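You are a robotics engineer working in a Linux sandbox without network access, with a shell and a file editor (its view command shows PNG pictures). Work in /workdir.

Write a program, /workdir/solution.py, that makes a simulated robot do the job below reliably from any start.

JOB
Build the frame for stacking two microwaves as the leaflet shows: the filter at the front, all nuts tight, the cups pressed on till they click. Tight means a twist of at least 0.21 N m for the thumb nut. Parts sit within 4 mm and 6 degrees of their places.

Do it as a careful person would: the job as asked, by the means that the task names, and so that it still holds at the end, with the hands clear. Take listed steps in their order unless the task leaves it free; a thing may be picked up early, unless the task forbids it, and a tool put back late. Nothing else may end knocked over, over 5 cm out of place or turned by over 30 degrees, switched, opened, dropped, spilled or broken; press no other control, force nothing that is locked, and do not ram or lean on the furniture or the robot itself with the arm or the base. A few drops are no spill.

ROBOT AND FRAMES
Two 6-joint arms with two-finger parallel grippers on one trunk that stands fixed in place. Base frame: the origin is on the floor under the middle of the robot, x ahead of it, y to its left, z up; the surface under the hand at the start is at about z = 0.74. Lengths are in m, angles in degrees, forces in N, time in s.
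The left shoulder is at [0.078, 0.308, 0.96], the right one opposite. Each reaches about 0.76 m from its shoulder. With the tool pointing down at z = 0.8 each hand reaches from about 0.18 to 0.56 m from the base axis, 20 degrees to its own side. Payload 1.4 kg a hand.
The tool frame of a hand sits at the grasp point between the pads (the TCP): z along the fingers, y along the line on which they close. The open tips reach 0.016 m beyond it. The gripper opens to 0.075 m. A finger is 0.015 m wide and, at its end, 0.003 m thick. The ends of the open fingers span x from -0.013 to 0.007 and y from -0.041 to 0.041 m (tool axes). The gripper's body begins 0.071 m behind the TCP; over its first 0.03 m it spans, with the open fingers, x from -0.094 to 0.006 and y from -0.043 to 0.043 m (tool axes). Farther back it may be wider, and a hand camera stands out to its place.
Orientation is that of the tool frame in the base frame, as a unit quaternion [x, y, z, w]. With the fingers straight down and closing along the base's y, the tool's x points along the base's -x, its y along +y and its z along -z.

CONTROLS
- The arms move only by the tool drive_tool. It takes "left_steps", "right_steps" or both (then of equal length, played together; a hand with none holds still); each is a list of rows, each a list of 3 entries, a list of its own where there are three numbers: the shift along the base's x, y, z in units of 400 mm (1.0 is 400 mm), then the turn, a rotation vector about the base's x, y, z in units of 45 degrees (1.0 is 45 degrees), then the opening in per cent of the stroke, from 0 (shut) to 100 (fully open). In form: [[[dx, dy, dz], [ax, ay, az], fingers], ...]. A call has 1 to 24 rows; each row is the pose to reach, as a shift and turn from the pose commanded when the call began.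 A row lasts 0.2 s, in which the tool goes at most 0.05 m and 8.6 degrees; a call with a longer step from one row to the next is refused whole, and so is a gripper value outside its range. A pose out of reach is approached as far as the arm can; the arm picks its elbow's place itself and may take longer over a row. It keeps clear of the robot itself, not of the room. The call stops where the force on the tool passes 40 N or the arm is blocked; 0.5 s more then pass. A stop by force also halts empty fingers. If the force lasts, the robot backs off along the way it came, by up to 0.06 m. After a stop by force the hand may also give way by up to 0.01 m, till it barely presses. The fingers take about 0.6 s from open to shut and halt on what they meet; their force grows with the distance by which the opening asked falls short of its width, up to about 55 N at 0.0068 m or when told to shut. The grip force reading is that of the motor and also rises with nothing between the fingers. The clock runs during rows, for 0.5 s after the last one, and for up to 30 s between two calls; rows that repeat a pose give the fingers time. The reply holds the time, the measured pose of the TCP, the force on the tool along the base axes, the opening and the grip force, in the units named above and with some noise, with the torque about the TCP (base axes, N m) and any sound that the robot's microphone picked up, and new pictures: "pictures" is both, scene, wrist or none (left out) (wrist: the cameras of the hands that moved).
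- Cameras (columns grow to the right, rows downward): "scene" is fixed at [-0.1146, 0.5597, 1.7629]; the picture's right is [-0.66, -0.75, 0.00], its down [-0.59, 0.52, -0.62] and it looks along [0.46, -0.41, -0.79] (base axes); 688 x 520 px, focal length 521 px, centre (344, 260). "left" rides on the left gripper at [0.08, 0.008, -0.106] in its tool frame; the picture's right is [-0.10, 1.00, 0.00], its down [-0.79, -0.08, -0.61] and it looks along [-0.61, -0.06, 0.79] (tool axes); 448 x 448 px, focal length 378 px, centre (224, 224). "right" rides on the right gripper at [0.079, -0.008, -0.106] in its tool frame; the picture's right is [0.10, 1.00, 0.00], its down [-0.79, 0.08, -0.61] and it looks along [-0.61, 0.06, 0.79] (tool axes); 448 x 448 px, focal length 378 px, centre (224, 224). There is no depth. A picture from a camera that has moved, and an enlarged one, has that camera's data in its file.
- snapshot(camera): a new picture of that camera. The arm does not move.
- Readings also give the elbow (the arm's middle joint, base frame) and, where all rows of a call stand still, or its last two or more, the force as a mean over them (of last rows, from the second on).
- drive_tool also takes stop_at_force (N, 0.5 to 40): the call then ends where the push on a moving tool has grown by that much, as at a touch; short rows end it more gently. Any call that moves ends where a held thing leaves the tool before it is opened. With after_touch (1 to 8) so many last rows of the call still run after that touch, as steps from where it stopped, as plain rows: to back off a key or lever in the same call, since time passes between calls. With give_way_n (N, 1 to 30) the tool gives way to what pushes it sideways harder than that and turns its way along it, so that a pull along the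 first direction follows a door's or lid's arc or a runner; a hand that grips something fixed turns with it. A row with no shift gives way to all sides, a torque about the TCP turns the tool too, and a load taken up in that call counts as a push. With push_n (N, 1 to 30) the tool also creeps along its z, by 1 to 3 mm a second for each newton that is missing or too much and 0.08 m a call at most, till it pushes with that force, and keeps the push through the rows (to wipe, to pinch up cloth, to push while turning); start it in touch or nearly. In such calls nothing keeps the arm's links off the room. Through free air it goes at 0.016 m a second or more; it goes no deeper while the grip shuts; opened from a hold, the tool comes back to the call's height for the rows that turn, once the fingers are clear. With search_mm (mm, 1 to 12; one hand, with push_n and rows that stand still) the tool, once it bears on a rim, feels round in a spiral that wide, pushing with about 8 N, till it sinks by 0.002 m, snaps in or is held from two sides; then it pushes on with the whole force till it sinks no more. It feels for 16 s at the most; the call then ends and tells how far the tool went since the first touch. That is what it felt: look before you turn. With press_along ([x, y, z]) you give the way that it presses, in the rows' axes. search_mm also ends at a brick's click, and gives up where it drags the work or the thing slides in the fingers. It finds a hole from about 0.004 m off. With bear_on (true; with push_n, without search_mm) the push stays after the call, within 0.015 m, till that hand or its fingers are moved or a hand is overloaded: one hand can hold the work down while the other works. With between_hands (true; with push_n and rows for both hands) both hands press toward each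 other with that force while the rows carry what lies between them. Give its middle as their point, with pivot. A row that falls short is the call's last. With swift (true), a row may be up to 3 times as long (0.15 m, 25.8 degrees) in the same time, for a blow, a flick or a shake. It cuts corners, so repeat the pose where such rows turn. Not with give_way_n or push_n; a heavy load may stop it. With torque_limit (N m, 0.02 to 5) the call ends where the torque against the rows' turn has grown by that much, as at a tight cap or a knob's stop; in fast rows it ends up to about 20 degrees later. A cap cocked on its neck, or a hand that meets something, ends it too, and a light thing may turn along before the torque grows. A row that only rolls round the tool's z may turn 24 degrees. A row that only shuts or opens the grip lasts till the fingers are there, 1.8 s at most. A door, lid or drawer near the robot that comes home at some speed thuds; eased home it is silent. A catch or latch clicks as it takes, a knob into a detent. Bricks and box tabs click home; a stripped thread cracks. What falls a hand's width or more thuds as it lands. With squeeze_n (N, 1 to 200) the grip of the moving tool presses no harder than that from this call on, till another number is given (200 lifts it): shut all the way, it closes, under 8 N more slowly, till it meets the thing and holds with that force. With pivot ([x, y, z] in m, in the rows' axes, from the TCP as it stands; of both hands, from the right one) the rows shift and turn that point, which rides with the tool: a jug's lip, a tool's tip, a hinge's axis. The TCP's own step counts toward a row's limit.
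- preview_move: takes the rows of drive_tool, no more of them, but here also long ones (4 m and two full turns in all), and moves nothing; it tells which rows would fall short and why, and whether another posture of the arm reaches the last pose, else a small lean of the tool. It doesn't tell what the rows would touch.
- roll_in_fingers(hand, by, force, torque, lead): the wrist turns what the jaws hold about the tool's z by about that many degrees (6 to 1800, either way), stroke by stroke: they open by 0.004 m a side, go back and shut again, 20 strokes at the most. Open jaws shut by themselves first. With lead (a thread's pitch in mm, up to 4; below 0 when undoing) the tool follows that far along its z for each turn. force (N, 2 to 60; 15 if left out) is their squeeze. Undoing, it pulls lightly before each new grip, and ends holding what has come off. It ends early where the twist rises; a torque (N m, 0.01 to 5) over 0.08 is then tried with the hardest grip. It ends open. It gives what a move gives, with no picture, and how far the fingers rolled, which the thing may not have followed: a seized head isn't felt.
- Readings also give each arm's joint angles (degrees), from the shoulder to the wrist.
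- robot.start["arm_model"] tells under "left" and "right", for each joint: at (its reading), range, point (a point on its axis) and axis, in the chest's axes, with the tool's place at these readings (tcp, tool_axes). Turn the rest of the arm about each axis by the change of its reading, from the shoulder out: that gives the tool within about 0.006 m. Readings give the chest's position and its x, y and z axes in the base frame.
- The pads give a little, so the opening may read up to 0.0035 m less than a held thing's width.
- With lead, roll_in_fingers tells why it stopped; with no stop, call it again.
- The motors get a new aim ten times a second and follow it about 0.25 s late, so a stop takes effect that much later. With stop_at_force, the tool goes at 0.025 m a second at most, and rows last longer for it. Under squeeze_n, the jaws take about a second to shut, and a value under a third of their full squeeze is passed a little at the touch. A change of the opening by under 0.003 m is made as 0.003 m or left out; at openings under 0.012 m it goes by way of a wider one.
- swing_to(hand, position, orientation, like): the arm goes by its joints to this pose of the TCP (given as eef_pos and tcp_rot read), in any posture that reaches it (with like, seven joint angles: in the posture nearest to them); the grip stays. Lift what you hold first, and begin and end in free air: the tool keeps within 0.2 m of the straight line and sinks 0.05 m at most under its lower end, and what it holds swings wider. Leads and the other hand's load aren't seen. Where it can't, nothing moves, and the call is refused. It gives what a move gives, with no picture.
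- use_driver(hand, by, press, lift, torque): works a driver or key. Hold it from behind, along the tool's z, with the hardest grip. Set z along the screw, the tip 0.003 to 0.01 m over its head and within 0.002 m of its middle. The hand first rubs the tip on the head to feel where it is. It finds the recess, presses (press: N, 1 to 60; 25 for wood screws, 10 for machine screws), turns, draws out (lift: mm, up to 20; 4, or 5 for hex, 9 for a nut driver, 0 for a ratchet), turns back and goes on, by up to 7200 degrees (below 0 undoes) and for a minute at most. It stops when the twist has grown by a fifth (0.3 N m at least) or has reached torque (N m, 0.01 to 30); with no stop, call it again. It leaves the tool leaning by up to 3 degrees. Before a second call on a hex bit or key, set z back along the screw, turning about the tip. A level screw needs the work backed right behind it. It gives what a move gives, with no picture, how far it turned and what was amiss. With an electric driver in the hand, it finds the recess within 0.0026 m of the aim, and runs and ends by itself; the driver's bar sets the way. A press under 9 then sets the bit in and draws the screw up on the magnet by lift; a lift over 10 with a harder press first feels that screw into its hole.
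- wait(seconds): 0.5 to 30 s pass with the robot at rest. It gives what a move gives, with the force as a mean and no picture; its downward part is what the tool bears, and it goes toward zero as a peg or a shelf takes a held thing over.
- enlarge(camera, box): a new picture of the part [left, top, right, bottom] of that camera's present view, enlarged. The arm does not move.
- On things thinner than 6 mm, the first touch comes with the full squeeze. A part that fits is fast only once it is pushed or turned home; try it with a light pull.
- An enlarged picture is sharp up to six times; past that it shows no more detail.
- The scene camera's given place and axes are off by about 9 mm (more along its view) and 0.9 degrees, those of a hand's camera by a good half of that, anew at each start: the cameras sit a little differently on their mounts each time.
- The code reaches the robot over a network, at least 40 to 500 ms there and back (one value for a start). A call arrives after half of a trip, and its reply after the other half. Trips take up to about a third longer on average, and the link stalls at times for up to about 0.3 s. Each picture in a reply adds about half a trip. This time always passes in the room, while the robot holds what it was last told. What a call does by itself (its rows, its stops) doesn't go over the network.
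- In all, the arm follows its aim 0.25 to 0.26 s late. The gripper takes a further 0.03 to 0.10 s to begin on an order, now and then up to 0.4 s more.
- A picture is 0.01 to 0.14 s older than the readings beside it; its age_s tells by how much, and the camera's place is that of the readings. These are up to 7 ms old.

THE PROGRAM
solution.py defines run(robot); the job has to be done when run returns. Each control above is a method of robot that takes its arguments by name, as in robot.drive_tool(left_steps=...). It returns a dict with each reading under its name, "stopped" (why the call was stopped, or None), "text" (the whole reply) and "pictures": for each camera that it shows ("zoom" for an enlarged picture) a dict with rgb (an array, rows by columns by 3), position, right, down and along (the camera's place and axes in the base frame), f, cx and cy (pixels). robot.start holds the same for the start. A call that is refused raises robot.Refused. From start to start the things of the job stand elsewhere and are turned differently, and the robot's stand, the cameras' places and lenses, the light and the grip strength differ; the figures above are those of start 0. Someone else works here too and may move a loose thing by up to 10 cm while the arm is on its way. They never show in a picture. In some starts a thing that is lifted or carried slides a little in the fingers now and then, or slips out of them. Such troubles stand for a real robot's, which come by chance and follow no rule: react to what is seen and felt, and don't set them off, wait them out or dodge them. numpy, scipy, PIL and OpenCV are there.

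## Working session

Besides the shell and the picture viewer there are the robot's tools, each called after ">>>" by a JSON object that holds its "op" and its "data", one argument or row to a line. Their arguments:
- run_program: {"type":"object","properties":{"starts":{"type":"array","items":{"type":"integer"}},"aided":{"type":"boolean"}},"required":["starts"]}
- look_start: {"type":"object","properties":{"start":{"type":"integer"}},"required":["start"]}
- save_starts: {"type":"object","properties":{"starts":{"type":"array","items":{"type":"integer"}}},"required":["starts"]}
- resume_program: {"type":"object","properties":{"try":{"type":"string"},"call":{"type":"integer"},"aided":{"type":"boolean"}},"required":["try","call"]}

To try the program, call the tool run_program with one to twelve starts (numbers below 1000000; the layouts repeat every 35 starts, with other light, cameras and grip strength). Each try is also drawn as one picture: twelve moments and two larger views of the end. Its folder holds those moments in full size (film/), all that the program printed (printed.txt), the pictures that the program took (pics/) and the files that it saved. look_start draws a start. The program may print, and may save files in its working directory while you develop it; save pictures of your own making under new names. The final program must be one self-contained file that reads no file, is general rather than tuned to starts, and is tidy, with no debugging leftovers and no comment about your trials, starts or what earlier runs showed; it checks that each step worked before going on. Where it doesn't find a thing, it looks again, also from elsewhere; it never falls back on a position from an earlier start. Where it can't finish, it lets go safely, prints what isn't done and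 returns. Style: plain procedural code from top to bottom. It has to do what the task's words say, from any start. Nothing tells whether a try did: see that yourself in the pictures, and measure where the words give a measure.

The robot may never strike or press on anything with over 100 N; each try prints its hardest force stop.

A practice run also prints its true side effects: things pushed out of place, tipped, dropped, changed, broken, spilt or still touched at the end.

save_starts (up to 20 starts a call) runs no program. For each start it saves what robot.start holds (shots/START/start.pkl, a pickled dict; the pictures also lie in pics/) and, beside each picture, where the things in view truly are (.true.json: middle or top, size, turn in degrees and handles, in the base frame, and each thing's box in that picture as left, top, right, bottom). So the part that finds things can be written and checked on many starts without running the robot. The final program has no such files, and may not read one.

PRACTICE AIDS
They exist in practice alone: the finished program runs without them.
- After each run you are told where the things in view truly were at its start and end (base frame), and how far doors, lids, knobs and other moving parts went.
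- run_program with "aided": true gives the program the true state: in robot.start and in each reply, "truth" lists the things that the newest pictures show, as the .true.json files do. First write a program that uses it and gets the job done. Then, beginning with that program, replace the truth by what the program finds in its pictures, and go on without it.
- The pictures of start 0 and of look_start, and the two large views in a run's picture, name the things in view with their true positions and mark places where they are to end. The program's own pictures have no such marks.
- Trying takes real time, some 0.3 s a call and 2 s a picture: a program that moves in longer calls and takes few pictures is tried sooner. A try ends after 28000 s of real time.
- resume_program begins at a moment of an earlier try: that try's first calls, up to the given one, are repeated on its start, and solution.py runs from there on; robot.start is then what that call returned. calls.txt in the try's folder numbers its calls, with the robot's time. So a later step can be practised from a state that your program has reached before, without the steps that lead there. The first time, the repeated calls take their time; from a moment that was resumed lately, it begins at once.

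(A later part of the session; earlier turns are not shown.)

```bash
cd /workdir; cat src/70_grasps.py src/80_handling.py
```

```text
# ---------------------------------------------------------------- choosing grasps

def grasps_of(kind, aims, yaws, bites, step=7.5, play=14):
    """Grasps that aim at some points (x, z) of a part, as (cost, width, opening, tool pose)."""
    form, grasps = SHAPE[kind], []
    for x, z in aims:
        for yaw, tilt, _ in block(yaws, np.arange(-180, 180, step), (0,)):
            aim = shift(x * MM, 0, z * MM) @ pointing(yaw, tilt)
            planes = placed(form['solids'][0], inverse(aim))
            entry = min(offset / normal for normal, offset in planes[:, 2:] if normal < -1e-6)
            width = np.ptp(moved(inverse(aim), form['corners'])[:, 1])
            cost = abs(x) / 60 + (0 if kind in ('nut', 'cup') else abs((yaw + 45) % 90 - 45) / 5)
            grasps += [(cost + 0.1 * rank ** 2, width, width + play * MM, aim @ shift(z=bite * MM - entry - FINGERTIP))
                       for rank, bite in enumerate(bites)]
    return grasps


FINGERTIP = 0.016
ROUND, SQUARE, OBLONG = range(0, 360, 15), range(0, 360, 90), (0, 180)
# For each kind: the usual grasps, then those kept for parts that are hard to get at.
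GRASPS = {
    'pillar': [grasps_of('pillar', [(0, 0)], ROUND, (30, 22, 15, 10)),
               grasps_of('pillar', [(0, 9), (0, 16)], ROUND, (22, 15, 10), 4)],
    'nut': [grasps_of('nut', [(0, 2)], ROUND, (12, 9, 7)), grasps_of('nut', [(0, 4)], ROUND, (16, 12, 8), 4, 10)],
    'cup': [grasps_of('cup', [(0, 0)], ROUND, (14, 12, 10)), grasps_of('cup', [(0, 4)], ROUND, (22, 16, 11), 4, 10)],
    'stop': [grasps_of('stop', [(0, 13)], ROUND, (20, 15, 11, 8)),
             grasps_of('stop', [(0, 2), (0, 16), (0, 19)], ROUND, (15, 11, 8), 4)],
    'rail': [grasps_of('rail', [(13, 0)], OBLONG, (17, 12, 9))],
    **{kind: [grasps_of(kind, [(0, 14)], OBLONG, (22, 17), play=27)] for kind in PANELS},
}
GRASPS['filter'].append(grasps_of('filter', [(x, 14) for x in range(-160, 161, 40)], OBLONG, (13,), play=15))
SQUEEZE = {'pillar': 30, 'nut': 20, 'cup': 4, 'stop': 25, 'rail': 55, **dict.fromkeys(PANELS, 55)}
# The turns that leave a part as it is.
TWINS = {kind: [turn(2, yaw) for yaw in yaws] for kind, yaws in dict(
    pillar=SQUARE, nut=ROUND, cup=ROUND, stop=OBLONG, rail=(0,), **dict.fromkeys(PANELS, OBLONG)).items()}
TWINS['pillar'] += [twin @ turn(0, 180) for twin in TWINS['pillar']]
# How high a part is lifted over its place before it goes down.
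RISE = {'pillar': 0.095, 'rail': 0.055, 'nut': 0.04, 'cup': 0.035, 'stop': 0.035, **dict.fromkeys(PANELS, 0.075)}


def standoff(tool):
    """The pose from which a grasp is looked at and approached."""
    return shift(z=0.02) @ tool @ shift(z=-0.045)


def leanings(kind, pose, most, level):
    """A pose with the cost nil, and for a panel those that it can be leant into about some level, with their costs."""
    hinge = shift(z=level)
    leans = range(-most, most + 1, 3) if kind in PANELS and abs(pose[2, 2]) > 0.7 else (0,)
    return [(abs(lean) / 4, pose @ hinge @ turn(0, lean) @ inverse(hinge)) for lean in leans]


def effort(hand, tool, rise, slack=0.0):
    """How awkward it is for an arm to hold this pose and to rise from it."""
    steepness = math.acos(min(1.0, max(-1.0, -tool[2, 2]))) / DEG
    room = joint_room(hand, solve(hand, tool)) + 3 * slack if steepness < 75 else 0
    if room > 3.5:
        room = min(room, joint_room(hand, solve(hand, shift(z=rise) @ tool)) + 3 * slack)
    return (steepness / 40) ** 2 + (6 / room) ** 2 if room > 3.5 else math.inf


def best_pose(hand, choices, grasp, opening, scene, rise, limit=math.inf, slack=0.0):
    """Of some (cost, pose) of a part, the cheapest that the hand can hold it in; (limit, None) if none is under the limit."""
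    best, balls = (limit, None), tool_balls(opening) - (0, 0, 0, 2 * MM * slack)
    rated = [(cost + effort(hand, pose @ grasp, rise, slack), pose) for cost, pose in choices if cost < limit]
    for cost, pose in sorted(rated, key=lambda entry: entry[0]):
        if cost >= best[0] - 0.05:
            break
        room = math.inf
        for tool in (pose @ grasp, shift(z=rise) @ pose @ grasp, standoff(pose @ grasp)):
            if room > MM:
                q = solve(hand, tool)
                room = min(room, clearance(hand, q, scene, balls)) if joint_room(hand, q) > 0 else 0
        if room > MM and cost + (2.5 * MM / room) ** 2 < best[0]:
            best = cost + (2.5 * MM / room) ** 2, pose
    return best


def goal_choices(name, place):
    """The poses in which a part may go to its place on the plate; a long one is best not swung round."""
    kind = BODY[name]['kind']
    twins = [where('plate') @ place @ twin for twin in TWINS[kind]]
    return [(cost + angle_between(twin, where(name)) / (20 if kind in PANELS else 900), pose)
            for twin in twins for cost, pose in leanings(kind, twin, 15, -0.022)]


def relay_choices(name, place):
    """Poses in which a small part may be put down on the plate to be taken anew, the more like its place the better."""
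    kind, side = BODY[name]['kind'], np.sign(place[1, 3])
    choices = []
    for number, rest in enumerate(RESTS[kind][:{'stop': 3, 'pillar': 2}.get(kind, 1)]):
        for yaw in range(0, 360, 30):
            for twin in TWINS[kind][:8 if number and kind == 'pillar' else 2]:
                turned = turn(2, yaw) @ rest @ twin
                if number:
                    cost = 6 + (turned[0, 2] - 0.5 * side * turned[1, 2] if kind == 'stop' else -abs(turned[0, 2]))
                else:
                    cost = min(angle_between(turned, other) for other in TWINS[kind]) / 45
                choices += [(cost + more, where('plate') @ shift(x, side * y, 3 * MM) @ turned)
                            for more, x, y in ((0, 0.03, 0.08), (0.5, 0.0, -0.08), (0.3, -0.02, 0.13))]
    return [(cost, pose) for cost, pose in choices
            if all(other == name or np.linalg.norm((where(other) - pose)[:2, 3]) > 0.06 for other in things() if other != 'plate')]


def choose_grasp(name, hands, ends, coming=()):
    """The hand, its pose, the part's pose and width in it and the opening, for the best grasp that also serves one of the ends."""
    kind, pose = BODY[name]['kind'], where(name)
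    floor = np.clip(moved(pose, SHAPE[kind]['corners'])[:, 2].min() - TABLE, 0, 0.008)
    starts, best = leanings(kind, pose, 48, 0.014), (math.inf, None)
    for tier, hand in [(tier, hand) for tier in range(len(GRASPS[kind])) for hand in hands]:
        if tier and best[0] < 8:
            break
        scene = bundle(fixtures(hand, [name], floor) + list(coming))
        grasps = [(tier + cost + angle_between(pose @ grasp, where(hand)) / 300, width, opening, grasp)
                  for cost, width, opening, grasp in GRASPS[kind][tier] if (pose @ grasp)[2, 2] < -0.2]
        least = [cost + min(more + effort(hand, start @ grasp, 0.05) for more, start in starts) for cost, *_, grasp in grasps]
        for index in np.argsort(least):
            cost, width, opening, grasp = grasps[index]
            if least[index] >= best[0]:
                break
            first, start = best_pose(hand, starts, grasp, opening, scene, 0.05, best[0] - cost)
            if start is not None:
                last, end = best_pose(hand, ends, grasp, width + 0.008, scene, RISE[kind], best[0] - cost - first)
                if end is not None:
                    best = cost + first + last, (hand, start @ grasp, inverse(grasp), width, opening)
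    dbg_log('grasp', name, len(ends), '%.1f' % best[0], best[1] and (best[1][0], 'steep %.0f' % (math.acos(-best[1][1][2, 2]) / DEG), round(best[1][3] / MM), 'lean %.0f' % angle_between(best[1][1] @ best[1][2], pose), (best[1][2][:3, 3] / MM).round(), solve(best[1][0], best[1][1]).round()))  #dbg
    return best[1]


# ---------------------------------------------------------------- picking up and putting down

def built():
    return [name for name in things() if BODY[name]['parent'] == 'plate']


def follow_plate(view):
    """Notices when the plate, with all that is on it, is not quite where it is expected."""
    best = match(view, 'plate', riders=built())
    for push in (spread(3, 3, 0.5, 0.05, 0.05, 0.5), spread(15, 15, 0.5, 0.05, 0.05, 3)):
        if not best or best['support'] > 0.72:
            return
        loosen('plate', push)
        fit = match(view, 'plate', riders=built())
        dbg_log('FOLLOW %.2f' % best['support'], fit and '%.2f n %d' % (fit['support'], fit['count']), fit and fmt(untwist(inverse(inverse(where(view['camera'])) @ where('plate')) @ fit['pose'])))  #dbg
        if fit and fit['support'] > max(0.72, best['support'] + 0.15) and fit['count'] > 80:
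            blur = np.linalg.inv(np.eye(6) + fit['information'] @ spread(0.7, 0.7, 0.7, 0.15, 0.15, 0.15))
            return fuse('plate', view['camera'], fit['pose'], blur @ fit['information'], blur @ fit['pull'])
        loosen('plate', -push)


def register(view):
    """Ties a picture to the plate and to what is built on it."""
    follow_plate(view)
    sight(view, 'plate', support=0.7)
    for name in built():
        sight(view, name, support=0.65)


def nearest(kind, point, reach=math.inf):
    """The loose part of a kind that is nearest to a point, those on the same side first; or None."""
    distances = {name: np.linalg.norm((where(name)[:3, 3] - point) * (1, 2, 0)) for name in loose(kind)}
    return min((name for name in distances if distances[name] < reach), key=distances.get, default=None)


def inspect(view, name):
    """Fits a loose part anew from a close view; gives the name that it then has."""
    kind, pose = BODY[name]['kind'], where(name)
    if kind not in COLOUR or pose[2, 3] > TABLE + 0.045:
        register(view)
        if track(view, name, [spread(0.1, 0.1, 0.1, 0.1, 0.1, 0.1), spread(3, 3, 3, 3, 1, 1)]) is False:
            raise lost(name, 'is not where it was')
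        return name
    forget(name)
    register(view)
    review(view)
    name = nearest(kind, pose[:3, 3], 0.06)
    if not name:
        MISSED[kind] = pose
        raise Setback('a %s is not where it was' % kind)
    return name


def look_near(robot, point, distance, more_yaw, name=None):
    """A picture of a point by the hand on its side, or None."""
    hand = 'left' if point[1] > 0 else 'right'
    park(robot, OTHER[hand])
    return look_from_shoulder(robot, hand, point, distance, name, more_yaw)


def ends_of(name):
    """The points of a long part that go into or over something, in the room."""
    return moved(where(name), np.array(FIT[BODY[name]['kind']][0]) * MM * (1, 1, 0))


def look_over(robot, name):
    """Measures both ends of a loose long part, from aslant; True if it is there."""
    pose, found = where(name), []
    lengthwise = BODY[name]['kind'] in PANELS and abs(pose[0, 0]) > 0.7
    for point, s in zip(ends_of(name), (1, -1)):
        view = look_near(robot, point * 0.7 + pose[:3, 3] * 0.3, 0.3, 55 * s * lengthwise, name)
        if view:
            register(view)
            found.append(sight(view, name))
    return any(found) and False not in found


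def move(robot, hand, tool):
    """Goes to a tool pose through free air, with the other hand out of the way if need be."""
    q = solve(hand, tool)
    if q is None or not go(robot, hand, q):
        park(robot, OTHER[hand])
        if q is None or not go(robot, hand, q):
            raise Setback('the %s hand finds no way' % hand)


def withdraw(robot, hand, height):
    """Lifts the tool straight up as far as it can, up to a height."""
    for share in (1, 0.85, 0.7, 0.5, 0.3):
        goal = shift(z=height * share) @ where(hand)
        if joint_room(hand, solve(hand, goal)) > -1:
            return glide(robot, hand, goal, 0.012)


def in_tool_axes(inside, cov):
    """A held part's covariance in its own axes from one in the tool's axes, about the point between the fingertips."""
    carry = adjoint(inverse(inside) @ shift(z=0.008))
    return carry @ cov @ carry.T


def aim_at(robot, name, place, hands, relay):
    """Brings a hand before a part, and looks at it till the choice of a grasp holds; gives its name and that choice."""
    kind = BODY[name]['kind']
    for attempt in range(6):
        choice = not relay and choose_grasp(name, hands, goal_choices(name, place))
        choice = choice or kind in COLOUR and choose_grasp(name, SIDE, relay_choices(name, place))
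        if choice:
            hand, before = choice[0], standoff(choice[1])
            off = max(np.abs(miss(hand, before, (0, 0, 0))).max() / 0.01, angle_between(where(hand), before) / 6)
            if attempt and off < 1 + attempt:
                return name, choice
            park(robot, OTHER[hand])
            set_grip(robot, hand, choice[4], 0)
            move(robot, hand, before)
            name = inspect(snapshot(robot, hand), name)
        elif attempt < 2:
            view = look_near(robot, where(name)[:3, 3], 0.22, 40 - 80 * attempt, name)
            name = inspect(view, name) if view else name
        else:
            break
    raise Setback('a %s is out of reach' % kind)


def pick(robot, name, place, hands, relay=False):
    """Takes up a part with a grasp that serves its place, or else a relay; gives the hand that holds it."""
    name, (hand, tool, inside, width, opening) = aim_at(robot, name, place, hands, relay)
    kind, arm = BODY[name]['kind'], ARM[hand]
    arm['grip'] = min(100, opening / 0.075 * 100)
    glide(robot, hand, between(tool, standoff(tool), 0.8), 0.01)
    glide(robot, hand, shift(z=0.002) @ tool @ shift(z=-0.015), 0.008, 0)
    glide(robot, hand, tool, 0.006)
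    hover(robot, hand, tool, [(0, 0, FINGERTIP)], (3 if kind in PANELS else 1.8) * MM, 2, -tool[:3, 2])
    if np.abs(miss(hand, tool, (0, 0, FINGERTIP))).max() > 7 * MM:
        arm['margin'] += 1.5 * MM * (not arm['synced'])
        glide(robot, hand, standoff(tool), 0.01)
        raise Setback('the fingers do not get round a %s' % kind)
    set_grip(robot, hand, 0, 2, squeeze_n=SQUEEZE[kind])
    dbg_log('closed', name, '%.1f of %.1f' % (ARM[hand]['opening'] / MM, width / MM), ARM[hand]['squeeze'], fmt(untwist(inverse(tool) @ where(hand))))  #dbg
    if arm['opening'] < max(0.6 * width - 2 * MM, 1.2 * MM):
        set_grip(robot, hand, opening, 1)
        glide(robot, hand, standoff(tool), 0.01)
        raise lost(name, 'is not between the fingers')
    inside = twist(untwist(inverse(where(hand)) @ tool) * (1, 0, 1, 0, 1, 0)) @ inside
    unsure = spread(1.5, 1, 1.2, 3, 3, 5) if kind in COLOUR else spread(3, 0.5, 3, 1, 2, 0.5)
    put_body(name, kind, hand, inside, in_tool_axes(inside, unsure))
    arm.update(held=name, taken=where(name))
    withdraw(robot, hand, max(0.06, RISE[kind]))
    dbg_log('lifted', (ARM[hand]['read'] - ARM[hand]['command'])[:3, 3] / MM, miss(hand, shift(z=max(0.06, RISE[kind])) @ tool, (0, 0, 0)) / MM, ARM[hand]['force'])  #dbg
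    measure_held(robot, hand)
    return hand


def edge_on(view, name, fit):
    """What is left of a panel's fit when it is seen from above: only the plane through the eye and its top edge."""
    top, along = np.array([0, 0, 0.024]), np.array([1.0, 0, 0])
    ray = (inverse(fit['pose'])[:3, 3] - top) * (0, 1, 1)
    across = np.cross(along, ray)
    free = np.array([[*along, 0, 0, 0], [*ray, 0, 0, 0], [*np.cross(top, along), *along], [*np.cross(top, across), *across]])
    blur = np.linalg.inv(np.eye(6) + fit['information'] @ free.T @ free * 10)
    return dict(fit, information=blur @ fit['information'], pull=blur @ fit['pull'], surprise=0.0)


def track(view, name, shifts):
    """Measures a body that may have shifted by one of some covariances, the least first; as sight does otherwise."""
    fits = []
    for rank, cov in enumerate(shifts):
        loosen(name, cov)
        fit = match(view, name)
        loosen(name, -cov)
        if fit and BODY[name]['kind'] in PANELS and view['camera'].split()[0] == BODY[name]['parent']:
            fit = edge_on(view, name, fit)
        if fit and fit['surprise'] < 5:
            fits.append((fit['support'] - 0.002 * fit['surprise'] ** 2 - 0.05 * rank, rank, fit))
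        if not fit or fits and max(fits)[0] > 0.9 - 0.05 * rank:
            break
    if not fits:
        dbg_sight(view, name, fit, False)  #dbg
        return fit and False
    _, rank, fit = max(fits)
    dbg_sight(view, name, dict(fit, note='rank %d' % rank), fit['support'] > 0.5)  #dbg
    if fit['support'] > 0.5:
        loosen(name, shifts[rank])
        fuse(name, view['camera'], fit['pose'], fit['information'], fit['pull'])
    return bool(fit['support'] > 0.5)


def measure_held(robot, hand, view=None):
    """Makes sure that the hand still has its part, and measures it in a picture, by default the hand's own."""
    name = ARM[hand]['held']
    kind = BODY[name]['kind']
    view = view or snapshot(robot, hand)
    if ARM[hand]['opening'] < 1.2 * MM:
        raise lost(name, 'slipped out of the fingers')
    register(view)
    scale = np.array([1, 0.3, 1, 1, 3, 1] if kind in COLOUR else [1, 0.1, 1, 0.2, 0.7, 0.05])
    if track(view, name, [in_tool_axes(BODY[name]['pose'], spread(*scale * mm)) for mm in (0.2, 2, 6)]) is False and kind in COLOUR:
        raise Setback('the %s in the hand cannot be made out' % kind)


def release(robot, hand, parent):
    """Lets go of a part that is borne by something else, and draws back; gives its name."""
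    arm = ARM[hand]
    name = arm['held']
    attach(name, parent)
    arm['held'] = None
    relax(robot, hand)
    set_grip(robot, hand, arm['opening'] + 0.012, 1)
    loosen(name, spread(1.5, 1.5, 3, 2, 2, 3) if BODY[name]['kind'] in COLOUR else spread(1.5, 1, 5, 2, 0.7, 0.3))
    withdraw(robot, hand, 0.06)
    return name


def reachable_end(hand, choices):
    """Of some (cost, pose) for the held part, the best one, in the plate's frame; or None."""
    name = ARM[hand]['held']
    scene = bundle(fixtures(hand, floor=0.0))
    end = best_pose(hand, choices, inverse(BODY[name]['pose']), ARM[hand]['opening'] + 0.006, scene,
                    RISE[BODY[name]['kind']], slack=1.0)[1]
    return None if end is None else inverse(where('plate')) @ end


def tool_for(hand, end, height):
    """The tool pose that holds the part at a height over an end given in the plate's frame."""
    return shift(z=height) @ where('plate') @ end @ inverse(BODY[ARM[hand]['held']]['pose'])


def set_down(robot, hand, place):
    """Puts the held small part on a free spot of the plate."""
    name = ARM[hand]['held']
    kind = BODY[name]['kind']
    end = reachable_end(hand, relay_choices(name, place))
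    if end is None:
        raise Setback('there is no room to put down a %s' % kind)
    move(robot, hand, tool_for(hand, end, RISE[kind]))
    measure_held(robot, hand)
    glide(robot, hand, tool_for(hand, end, 0.003), 0.008)
    hover(robot, hand, tool_for(hand, end, 0.003), [(0, 0, 0)], 3 * MM, 2)
    nudge(robot, hand, [(0, 0, -depth * MM) for depth in (2, 4, 6, 8)])
    name = release(robot, hand, None)
    inspect(snapshot(robot, hand), name)
```

```bash
cd /workdir; cat src/85_fitting.py src/87_nuts.py src/88_cups.py src/90_job.py
```

```text
# ---------------------------------------------------------------- fitting a part to its place

# For each kind: the points that must meet their counterparts, how deep they go in, and how near they must be.
FIT = {
    'pillar': ([(0, 0, -25)], 8, 0.8), 'rail': ([(-130, 0, -5), (130, 0, -5)], 30, 1.0),
    'short vent': ([(-115, 0, -24), (115, 0, -24)], 50, 1.1), 'long vent': ([(-215, 0, -24), (215, 0, -24)], 50, 1.3),
    'filter': ([(-215, 0, -24), (215, 0, -24)], 50, 1.3),
    'nut': ([(0, 0, -7)], 12.5, 0.6), 'cup': ([(0, 0, -9)], 6, 0.7), 'stop': ([(0, 0, -24.5)], 9, 0.6),
}
# Where a part is tried in turn, off its place along its own axes.
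TRIALS = np.array([(0, 0), (0, 0), (0, 1), (0, -1), (1, 0), (-1, 0)]) * MM


def on_plate(name):
    return inverse(where('plate')) @ where(name)


def twin_of(name, place):
    """The one of a place's equivalent poses that a part is nearest to."""
    own = on_plate(name)
    return min((place @ twin for twin in TWINS[BODY[name]['kind']]), key=lambda pose: angle_between(pose, own))


def key_points(name, place):
    """A part's key points in its own frame, whichever way round it goes to its place."""
    return moved(inverse(twin_of(name, place)) @ place, np.array(FIT[BODY[name]['kind']][0]) * MM)


def offsets(name, place):
    """How far a part's key points are from their places, in the plate's axes."""
    points = key_points(name, place)
    return moved(on_plate(name), points) - moved(twin_of(name, place), points)


def is_seated(name, place):
    return np.abs(offsets(name, place)).max() < 3.5 * MM and angle_between(on_plate(name), twin_of(name, place)) < 5.5


def wiggle(robot, hand, radius):
    """Feels round in a spiral and comes back to its middle."""
    turns = np.linspace(0.1, 1, 23)
    nudge(robot, hand, [(radius * t * math.cos(18 * t), radius * t * math.sin(18 * t), 0) for t in turns] + [(0, 0, 0)], 0)


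def as_built(kind, place):
    """A place, but for a panel moved to where the grooves of its two pillars really are."""
    if kind not in PANELS:
        return place
    grooves = []
    for end in moved(place, np.array(FIT[kind][0]) * MM):
        stud = shift(*np.sign(end[:2]) * (0.13, 0.23), 0.028)
        pillar = min((name for name in things() if BODY[name]['kind'] == 'pillar'),
                     key=lambda name: np.linalg.norm((on_plate(name) - stud)[:3, 3]))
        grooves.append(moved(inverse(place) @ on_plate(pillar) @ inverse(twin_of(pillar, stud)), (*end[:2], 0.053)))
    x, y, _ = grooves[1] - grooves[0]
    return place @ shift(*np.mean(grooves, axis=0)[:2]) @ turn(2, math.atan2(y, x) / DEG)


def heights(robot, hand, place):
    """How high the held part's key points are over their places; a long part is looked at by the other hand."""
    name = ARM[hand]['held']
    if BODY[name]['kind'] not in COLOUR:
        measure_held(robot, hand, snapshot(robot, OTHER[hand]))
    dbg_log('at', (offsets(name, place) / MM).round(1).tolist(), ARM[hand]['force'])  #dbg
    return offsets(name, place)[:, 2]


def bring_over(robot, hand, place, end, bias):
    """Brings the held part to just above where it meets its place, off it by some bias in the plate's frame."""
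    name = ARM[hand]['held']
    kind = BODY[name]['kind']
    _, depth, near = FIT[kind]
    glide(robot, hand, tool_for(hand, end, (depth + 20) * MM), 0.01, 0)
    glide(robot, hand, tool_for(hand, end, (depth + 11) * MM), 0.004)
    measure_held(robot, hand)
    heights(robot, hand, place)
    aim = shift(*bias) @ as_built(kind, place) @ inverse(place) @ end
    hover(robot, hand, tool_for(hand, aim, (depth + 3) * MM), moved(BODY[name]['pose'], key_points(name, place)), near * MM)


def sink(robot, hand, depth):
    nudge(robot, hand, [(0, 0, -step) for step in np.linspace(0, depth, 6)[1:]])


def lower_in(robot, hand, place, end):
    """Lets the held part into its place by a few millimetres, trying round it if need be; True if that worked."""
    name = ARM[hand]['held']
    depth = FIT[BODY[name]['kind']][1] * MM
    lean, enough = 0.0, min(4 * MM, depth / 2)
    for x, y in TRIALS:
        bring_over(robot, hand, place, end, moved(place, (x + lean, y, 0)) - place[:3, 3])
        sink(robot, hand, offsets(name, place)[:, 2].max() - depth + 7 * MM)
        for radius in (0, 4 * MM, 7 * MM):
            if radius:
                wiggle(robot, hand, radius)
            levels = heights(robot, hand, place) - depth
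            if -enough - MM / 2 < levels.max() < -MM:
                sink(robot, hand, 4 * MM)
                levels = heights(robot, hand, place) - depth
            if levels.max() < -enough:
                return True
        if BODY[name]['kind'] in PANELS:
            lean = float(np.clip(lean + np.clip((levels[0] - levels[-1]) / 4, -MM, MM), -2 * MM, 2 * MM))
    return False


def check_seat(view, name, place):
    """Measures a part that has been let go; if it is not in its place, it counts as loose."""
    register(view)
    found = track(view, name, [spread(0.1, 0.1, 0.1, 0.1, 0.1, 0.1), spread(2, 2, 8, 3, 2, 2)])
    dbg_log('SEATED?', name, found, (offsets(name, place) / MM).round(1).tolist(), angle_between(on_plate(name), twin_of(name, place)))  #dbg
    if not (found and is_seated(name, place)):
        attach(name, None)
        raise Setback('a %s does not sit in its place' % BODY[name]['kind'])
    assume(name, 'plate', twin_of(name, place), spread(1, 1, 0.3, 1, 0.3, 3))


def fit_small(robot, hand, place, end):
    name = ARM[hand]['held']
    kind = BODY[name]['kind']
    move(robot, hand, tool_for(hand, end, RISE[kind]))
    measure_held(robot, hand)
    if not lower_in(robot, hand, place, end):
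        withdraw(robot, hand, RISE[kind])
        raise Setback('a %s does not go in' % kind)
    sink(robot, hand, offsets(name, place)[0, 2] + 3 * MM)
    release(robot, hand, 'plate')
    check_seat(snapshot(robot, hand), name, place)
    return name


def watch_ends(robot, hand):
    """Lets the other hand measure both ends of a held long part; it stays to watch the nearer one."""
    name, observer = ARM[hand]['held'], OTHER[hand]
    shoulder = np.array([0.06, 0.3 * SIDE[observer], 0.96])
    for point in sorted(ends_of(name), key=lambda point: -np.linalg.norm(point - shoulder)):
        view = look_from_shoulder(robot, observer, point * 0.8 + where(name)[:3, 3] * 0.2 - (0, 0, 0.02), 0.27, name)
        if view:
            measure_held(robot, hand, view)


def fit_long(robot, hand, place, end):
    name = ARM[hand]['held']
    kind = BODY[name]['kind']
    depth = FIT[kind][1] * MM
    move(robot, hand, tool_for(hand, end, RISE[kind]))
    measure_held(robot, hand)
    watch_ends(robot, hand)
    if not lower_in(robot, hand, place, end):
        withdraw(robot, hand, RISE[kind] - depth)
        raise Setback('a %s does not go in' % kind)
    lean = math.acos(min(1.0, abs(end[2, 2])))
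    height = max(0.0, depth - 6 * MM - 1.5 * MM / max(lean, 1e-3))
    glide(robot, hand, tool_for(hand, end, height - 3 * MM), 0.004)
    for radius in (6 * MM, 10 * MM, 14 * MM):
        if height or heights(robot, hand, place).max() < 2.5 * MM:
            break
        wiggle(robot, hand, radius)
    release(robot, hand, 'plate')
    put_body(name, kind, 'plate', twin_of(name, place), spread(1.2, 0.7, 1, 0.7, 0.2, 0.2))
    for pillar in things():
        if BODY[pillar]['kind'] == 'pillar':
            loosen(pillar, spread(0.4, 0.4, 0, 0, 0, 1))
    check_seat(snapshot(robot, OTHER[hand]), name, place)
    return name


def all_known(kind):
    return sum(BODY[name]['kind'] == kind for name in things()) >= sum(step[0] == kind for step in STEPS)


def find(robot, kind, place):
    """The loose part of a kind that is nearest to a place; looks for those that are missing."""
    point = (where('plate') @ place)[:3, 3]
    if kind not in COLOUR:
        return find_long(robot, kind, place)
    if kind in MISSED:
        spot = (*MISSED.pop(kind)[:2, 3], TABLE + 0.02)
        for distance, more_yaw in ((0.3, 0), (0.4, 50), (0.4, -50)):
            view = not all_known(kind) and look_near(robot, spot, distance, more_yaw)
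            if view:
                register(view)
                review(view)
    for scatter in (0.03, 0.06):
        if not nearest(kind, point, math.inf if all_known(kind) else 0.9):
            for hand in sorted(SIDE, key=lambda hand: -SIDE[hand] * place[1, 3]):
                if any(all_known(kind) or nearest(kind, point, 0.9) for _ in views_of_table(robot, hand, scatter)):
                    break
    name = nearest(kind, point)
    if not name:
        raise Setback('no %s is to be found' % kind)
    return name


def find_long(robot, kind, place):
    usual = where('plate') @ place @ shift(y=-0.1 * np.sign((inverse(place)[:3, 3])[1]))
    name = None if kind in MISSED else nearest(kind, usual[:3, 3], 0.6)
    near = MISSED.pop(kind, usual)
    for attempt in range(3):
        name = name or search_long(robot, kind, near if attempt < 2 else usual, (0.2, 0.15, 40))
        if name and look_over(robot, name):
            return name
        if name:
            near = where(name)
            forget(name)
        name = None
    raise Setback('no %s is to be found' % kind)


# ---------------------------------------------------------------- running a nut down

STROKE_STEP = 7.5
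PITCH = 1.25 * MM
NUT_OPENING = 0.05
TIGHT = 0.3


def on_nut(centre, yaw, tilt):
    """The tool pose that pinches the rim of an upright nut."""
    return shift(*centre) @ shift(z=2.5 * MM) @ pointing(yaw, tilt) @ shift(3 * MM, 0, 5 * MM - FINGERTIP)


def plan_strokes(hand, name, centre):
    """The tilt of the tool and the yaws of the longest clockwise stroke round a nut."""
    scene, balls = bundle(fixtures(hand, [name], 0.0)), tool_balls(NUT_OPENING)
    facing = math.atan2(centre[1] - 0.3 * SIDE[hand], centre[0] - 0.06) / DEG
    best = (0, 0, [])
    for tilt in range(0, 46, 5):
        yaws = []
        for yaw in facing + np.arange(120, -121, -STROKE_STEP):
            low, high = (solve(hand, on_nut(centre + (0, 0, z), yaw, tilt)) for z in (0, 0.015))
            free = min(joint_room(hand, low), joint_room(hand, high)) > 5 and clearance(hand, low, scene, balls) > 0
            yaws = yaws + [yaw] if free else []
            spare = max(0, len(yaws) - 23)
            stroke = yaws[spare // 2:][:23]
            best = max(best, (len(stroke) + 0.01 * spare - abs(tilt - 15) / 8, tilt, stroke))
    if len(best[2]) < 5:
        raise Setback('a nut is out of reach')
    return best[1:]


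def sweep(robot, hand, centre, yaws, tilt, **options):
    postures = [solve(hand, on_nut(centre, yaw, tilt)) for yaw in yaws]
    return send(robot, hand, commands(hand, postures, 1.0), 1, **options)


def held_twist(robot, hand, centre):
    """Turns on a little, and gives the twist that the nut then stands against."""
    arm = ARM[hand]
    send(robot, hand, [shift(*centre) @ turn(2, -degrees) @ shift(*-centre) @ arm['command'] for degrees in range(1, 8)], 2)
    twists = [arm['twist']]
    for _ in range(2):
        call(robot, 'wait', seconds=0.5)
        twists.append(arm['twist'])
    dbg_log('twist', twists, ARM[hand]['opening'] / MM, ARM[hand]['squeeze'])  #dbg
    return np.mean(twists)


def tighten(robot, hand, name, place):
    """Runs a nut that stands on its thread down to its seat, and on till it is tight."""
    arm = ARM[hand]
    seat = (where('plate') @ place)[:3, 3]
    tilt, yaws = plan_strokes(hand, name, seat)
    dbg_log('strokes', tilt, len(yaws))  #dbg
    advance = PITCH * (yaws[0] - yaws[-1]) / 360
    height, trim = offsets(name, place)[0, 2], np.zeros(3)
    set_grip(robot, hand, NUT_OPENING, 0)
    move(robot, hand, on_nut(seat + (0, 0, 0.03), yaws[0], tilt))
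    glide(robot, hand, on_nut(seat + (0, 0, height), yaws[0], tilt), 0.005)
    for stroke in range(int(0.016 / advance)):
        if stroke % 4 == 0:
            view = snapshot(robot, hand)
            register(view)
            if track(view, name, [spread(0.3, 0.3, 2, 1, 1, 0)]):
                height = offsets(name, place)[0, 2]
            seat = (where('plate') @ place)[:3, 3]
        centre = seat + (0, 0, max(height, 0))
        off = miss(hand, on_nut(centre, yaws[0], tilt), (0, 0, FINGERTIP))
        trim = np.clip(trim - 0.7 * off, -6 * MM, 6 * MM)
        if np.abs(off).max() > 2.5 * MM:
            hover(robot, hand, on_nut(centre, yaws[0], tilt), [(0, 0, FINGERTIP)], 1.5 * MM, 2)
        set_grip(robot, hand, 0, 0, squeeze_n=16 if height > 2 * MM else 42)
        reply = sweep(robot, hand, centre - (0, 0, 2 * MM), yaws[1:], tilt, torque_limit=0.12 if height > 2 * MM else 0.25)
        dbg_log('stroke', stroke, '%.1f' % (height / MM), (off / MM).round(1), '%.1f' % (arm['opening'] / MM), arm['squeeze'], arm['twist'], arm['force'])  #dbg
        if (reply['stopped'] or arm['twist'] > 0.1) and arm['opening'] > 0.02:
            set_grip(robot, hand, 0, 1, squeeze_n=42)
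            if held_twist(robot, hand, centre) > TIGHT:
                relax(robot, hand)
                set_grip(robot, hand, NUT_OPENING, 0)
                withdraw(robot, hand, 0.04)
                return
        set_grip(robot, hand, NUT_OPENING, 0)
        height -= advance
        back = [yaw for yaw in yaws[::-1] if yaw >= min(yaws, key=lambda yaw: angle_between(pointing(yaw, tilt), where(hand)))]
        sweep(robot, hand, centre + trim - (0, 0, advance), back[1:] or back, tilt)
    withdraw(robot, hand, 0.04)
    raise Setback('a nut does not get tight')


# ---------------------------------------------------------------- pressing a cup on

SHUT_TIP = np.array([-MM, 0, FINGERTIP])


def pressing_pose(hand, name, point):
    """The tool pose in which the shut fingertips bear best on a point from above."""
    choices = [(0.0, shift(*point) @ pointing(yaw, tilt)) for yaw in range(-90, 91, 15) for tilt in range(-20, 56, 5)]
    pose = best_pose(hand, choices, shift(*-SHUT_TIP) @ shift(z=-5 * MM), 0.0, bundle(fixtures(hand, [name], 0.0)), 0.03)[1]
    if pose is None:
        raise Setback('a %s is out of reach' % BODY[name]['kind'])
    return pose @ shift(*-SHUT_TIP)


def press_on(robot, hand, name, place):
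    """Presses a cup that stands on its peg, with the fingertips in its hollow, harder and harder till it clicks."""
    hollow = place @ shift(z=2.5 * MM)
    tool = pressing_pose(hand, name, (where('plate') @ hollow)[:3, 3])
    set_grip(robot, hand, 0, 0, squeeze_n=30)
    move(robot, hand, shift(z=0.035) @ tool)
    register(snapshot(robot, hand))
    tool = pressing_pose(hand, name, (where('plate') @ hollow)[:3, 3])
    glide(robot, hand, shift(z=0.012) @ tool, 0.006)
    hover(robot, hand, shift(z=0.01) @ tool, [SHUT_TIP], 2 * MM, 3)
    sink(robot, hand, miss(hand, tool, SHUT_TIP)[2] + 4 * MM)
    SOUNDS.clear()
    for force in (4, 9, 14, 18, 21, 24, 27, 30, 33):
        reply = press(robot, hand, SHUT_TIP, np.array([0, 0, -force]))
        dbg_log('press', force, (miss(hand, tool, SHUT_TIP) / MM).round(1), ARM[hand]['force'])  #dbg
        if SOUNDS or reply['stopped'] or np.abs(miss(hand, tool, SHUT_TIP)).max() > 9 * MM:
            break
    relax(robot, hand)
    withdraw(robot, hand, 0.05)
    if not any(word in sound for sound in SOUNDS for word in ('snap', 'click')):
        raise Setback('a cup does not click')


# ---------------------------------------------------------------- the job

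def corners(x, z):
    return [shift(s * x, y, z) for y in (0.23, -0.23) for s in (1, -1)]


def sides(x, z):
    return [shift(x, y, z) for y in (0.23, -0.23)]


# The leaflet's steps, with the places in the plate's frame; its x axis points away from the front.
STEPS = [(kind, place) for kind, places in (
    ('pillar', corners(0.13, 0.028)),
    ('long vent', [shift(0.13, 0, 0.027) @ turn(2, 90)]),
    ('short vent', sides(0, 0.027)),
    ('filter', [shift(-0.13, 0, 0.027) @ turn(2, 90)]),
    ('rail', sides(0, 0.058)),
    ('nut', corners(0.13, 0.07075)),
    ('cup', corners(0.18, 0.0725)),
    ('stop', sides(0.21675, 0.0785)),
) for place in places]
# How far over its place a part rests before it is made fast, and what makes it fast.
FASTENING = {'nut': (7.3 * MM, tighten), 'cup': (MM, press_on)}


def hands_for(place):
    return [hand for hand in SIDE if SIDE[hand] * place[1, 3] > -0.1]


def holder():
    return next((hand for hand in SIDE if ARM[hand]['held']), None)


def put_on(robot, kind, place):
    """Fetches a part of a kind and brings it to rest at a place on the plate; gives its name."""
    for _ in range(4):
        hand = holder() or pick(robot, find(robot, kind, place), place, hands_for(place))
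        end = reachable_end(hand, goal_choices(ARM[hand]['held'], place))
        if end is not None:
            return (fit_small if kind in COLOUR else fit_long)(robot, hand, place, end)
        set_down(robot, hand, place)
    raise Setback('a %s cannot be taken so that it fits' % kind)


def install(robot, kind, place):
    """Does one step of the leaflet, beginning anew after a setback; gives the part's name."""
    proud, fasten = FASTENING.get(kind, (0.0, None))
    name, trouble = None, None
    for _ in range(8):
        try:
            name = name or put_on(robot, kind, place @ shift(z=proud))
            if fasten:
                hand = hands_for(place)[0]
                fasten(robot, hand, name, place)
                loosen(name, spread(0.3, 0.3, 1, 1, 1, 0))
                check_seat(snapshot(robot, hand), name, place)
            return name
        except Setback as setback:
            trouble = setback
            dbg_log('SETBACK', setback)  #dbg
            dbg_setback()  #dbg
            if name not in built():
                name = None
    raise trouble


def bring_stop_near(robot, place):
    """Moves a stop onto the plate if the finished frame would leave no way to take and fit it; True if there is one."""
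    frame = [placed(planes, where('plate') @ spot) for kind, spot in STEPS if kind != 'stop'
             for planes in SHAPE[kind]['solids']]
    for _ in range(6):
        try:
            if not holder():
                name = find(robot, 'stop', place)
                if choose_grasp(name, hands_for(place), goal_choices(name, place), frame):
                    return True
                pick(robot, name, place, SIDE, relay=True)
            set_down(robot, holder(), place)
        except Setback as setback:
            dbg_log('SETBACK', setback)  #dbg
            if 'out of reach' in str(setback) and not holder():
                break
    return False


def run(robot):
    parts, awkward = [], [place for kind, place in STEPS if kind == 'stop']
    start_filter(robot.start)
    JOB.update(parts=parts, awkward=awkward); was = resumed(robot); parts, awkward = JOB['parts'], JOB['awkward']  #dbg
    try:
        if not was:  #dbg
         calibrate(robot)  #dbg
         survey(robot)  #dbg
         dbg_parts(); checkpoint(robot, 'surveyed')  #dbg
        for kind, place in STEPS[len(parts):]:
            if len(parts) in (0, 5, 8, 9):
                awkward[:] = [spot for spot in awkward if not bring_stop_near(robot, spot)]
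            parts.append(install(robot, kind, place))
            checkpoint(robot, '%d %s' % (len(parts), kind))  #dbg
        for hand in SIDE:
            park(robot, hand)
        log('ALL DONE')  #dbg
    except Setback as setback:
        print('Not finished:', setback)
        log('FAILED', setback)  #dbg
    except Exception:  #dbg
        log('FAILED', traceback.format_exc())  #dbg
```

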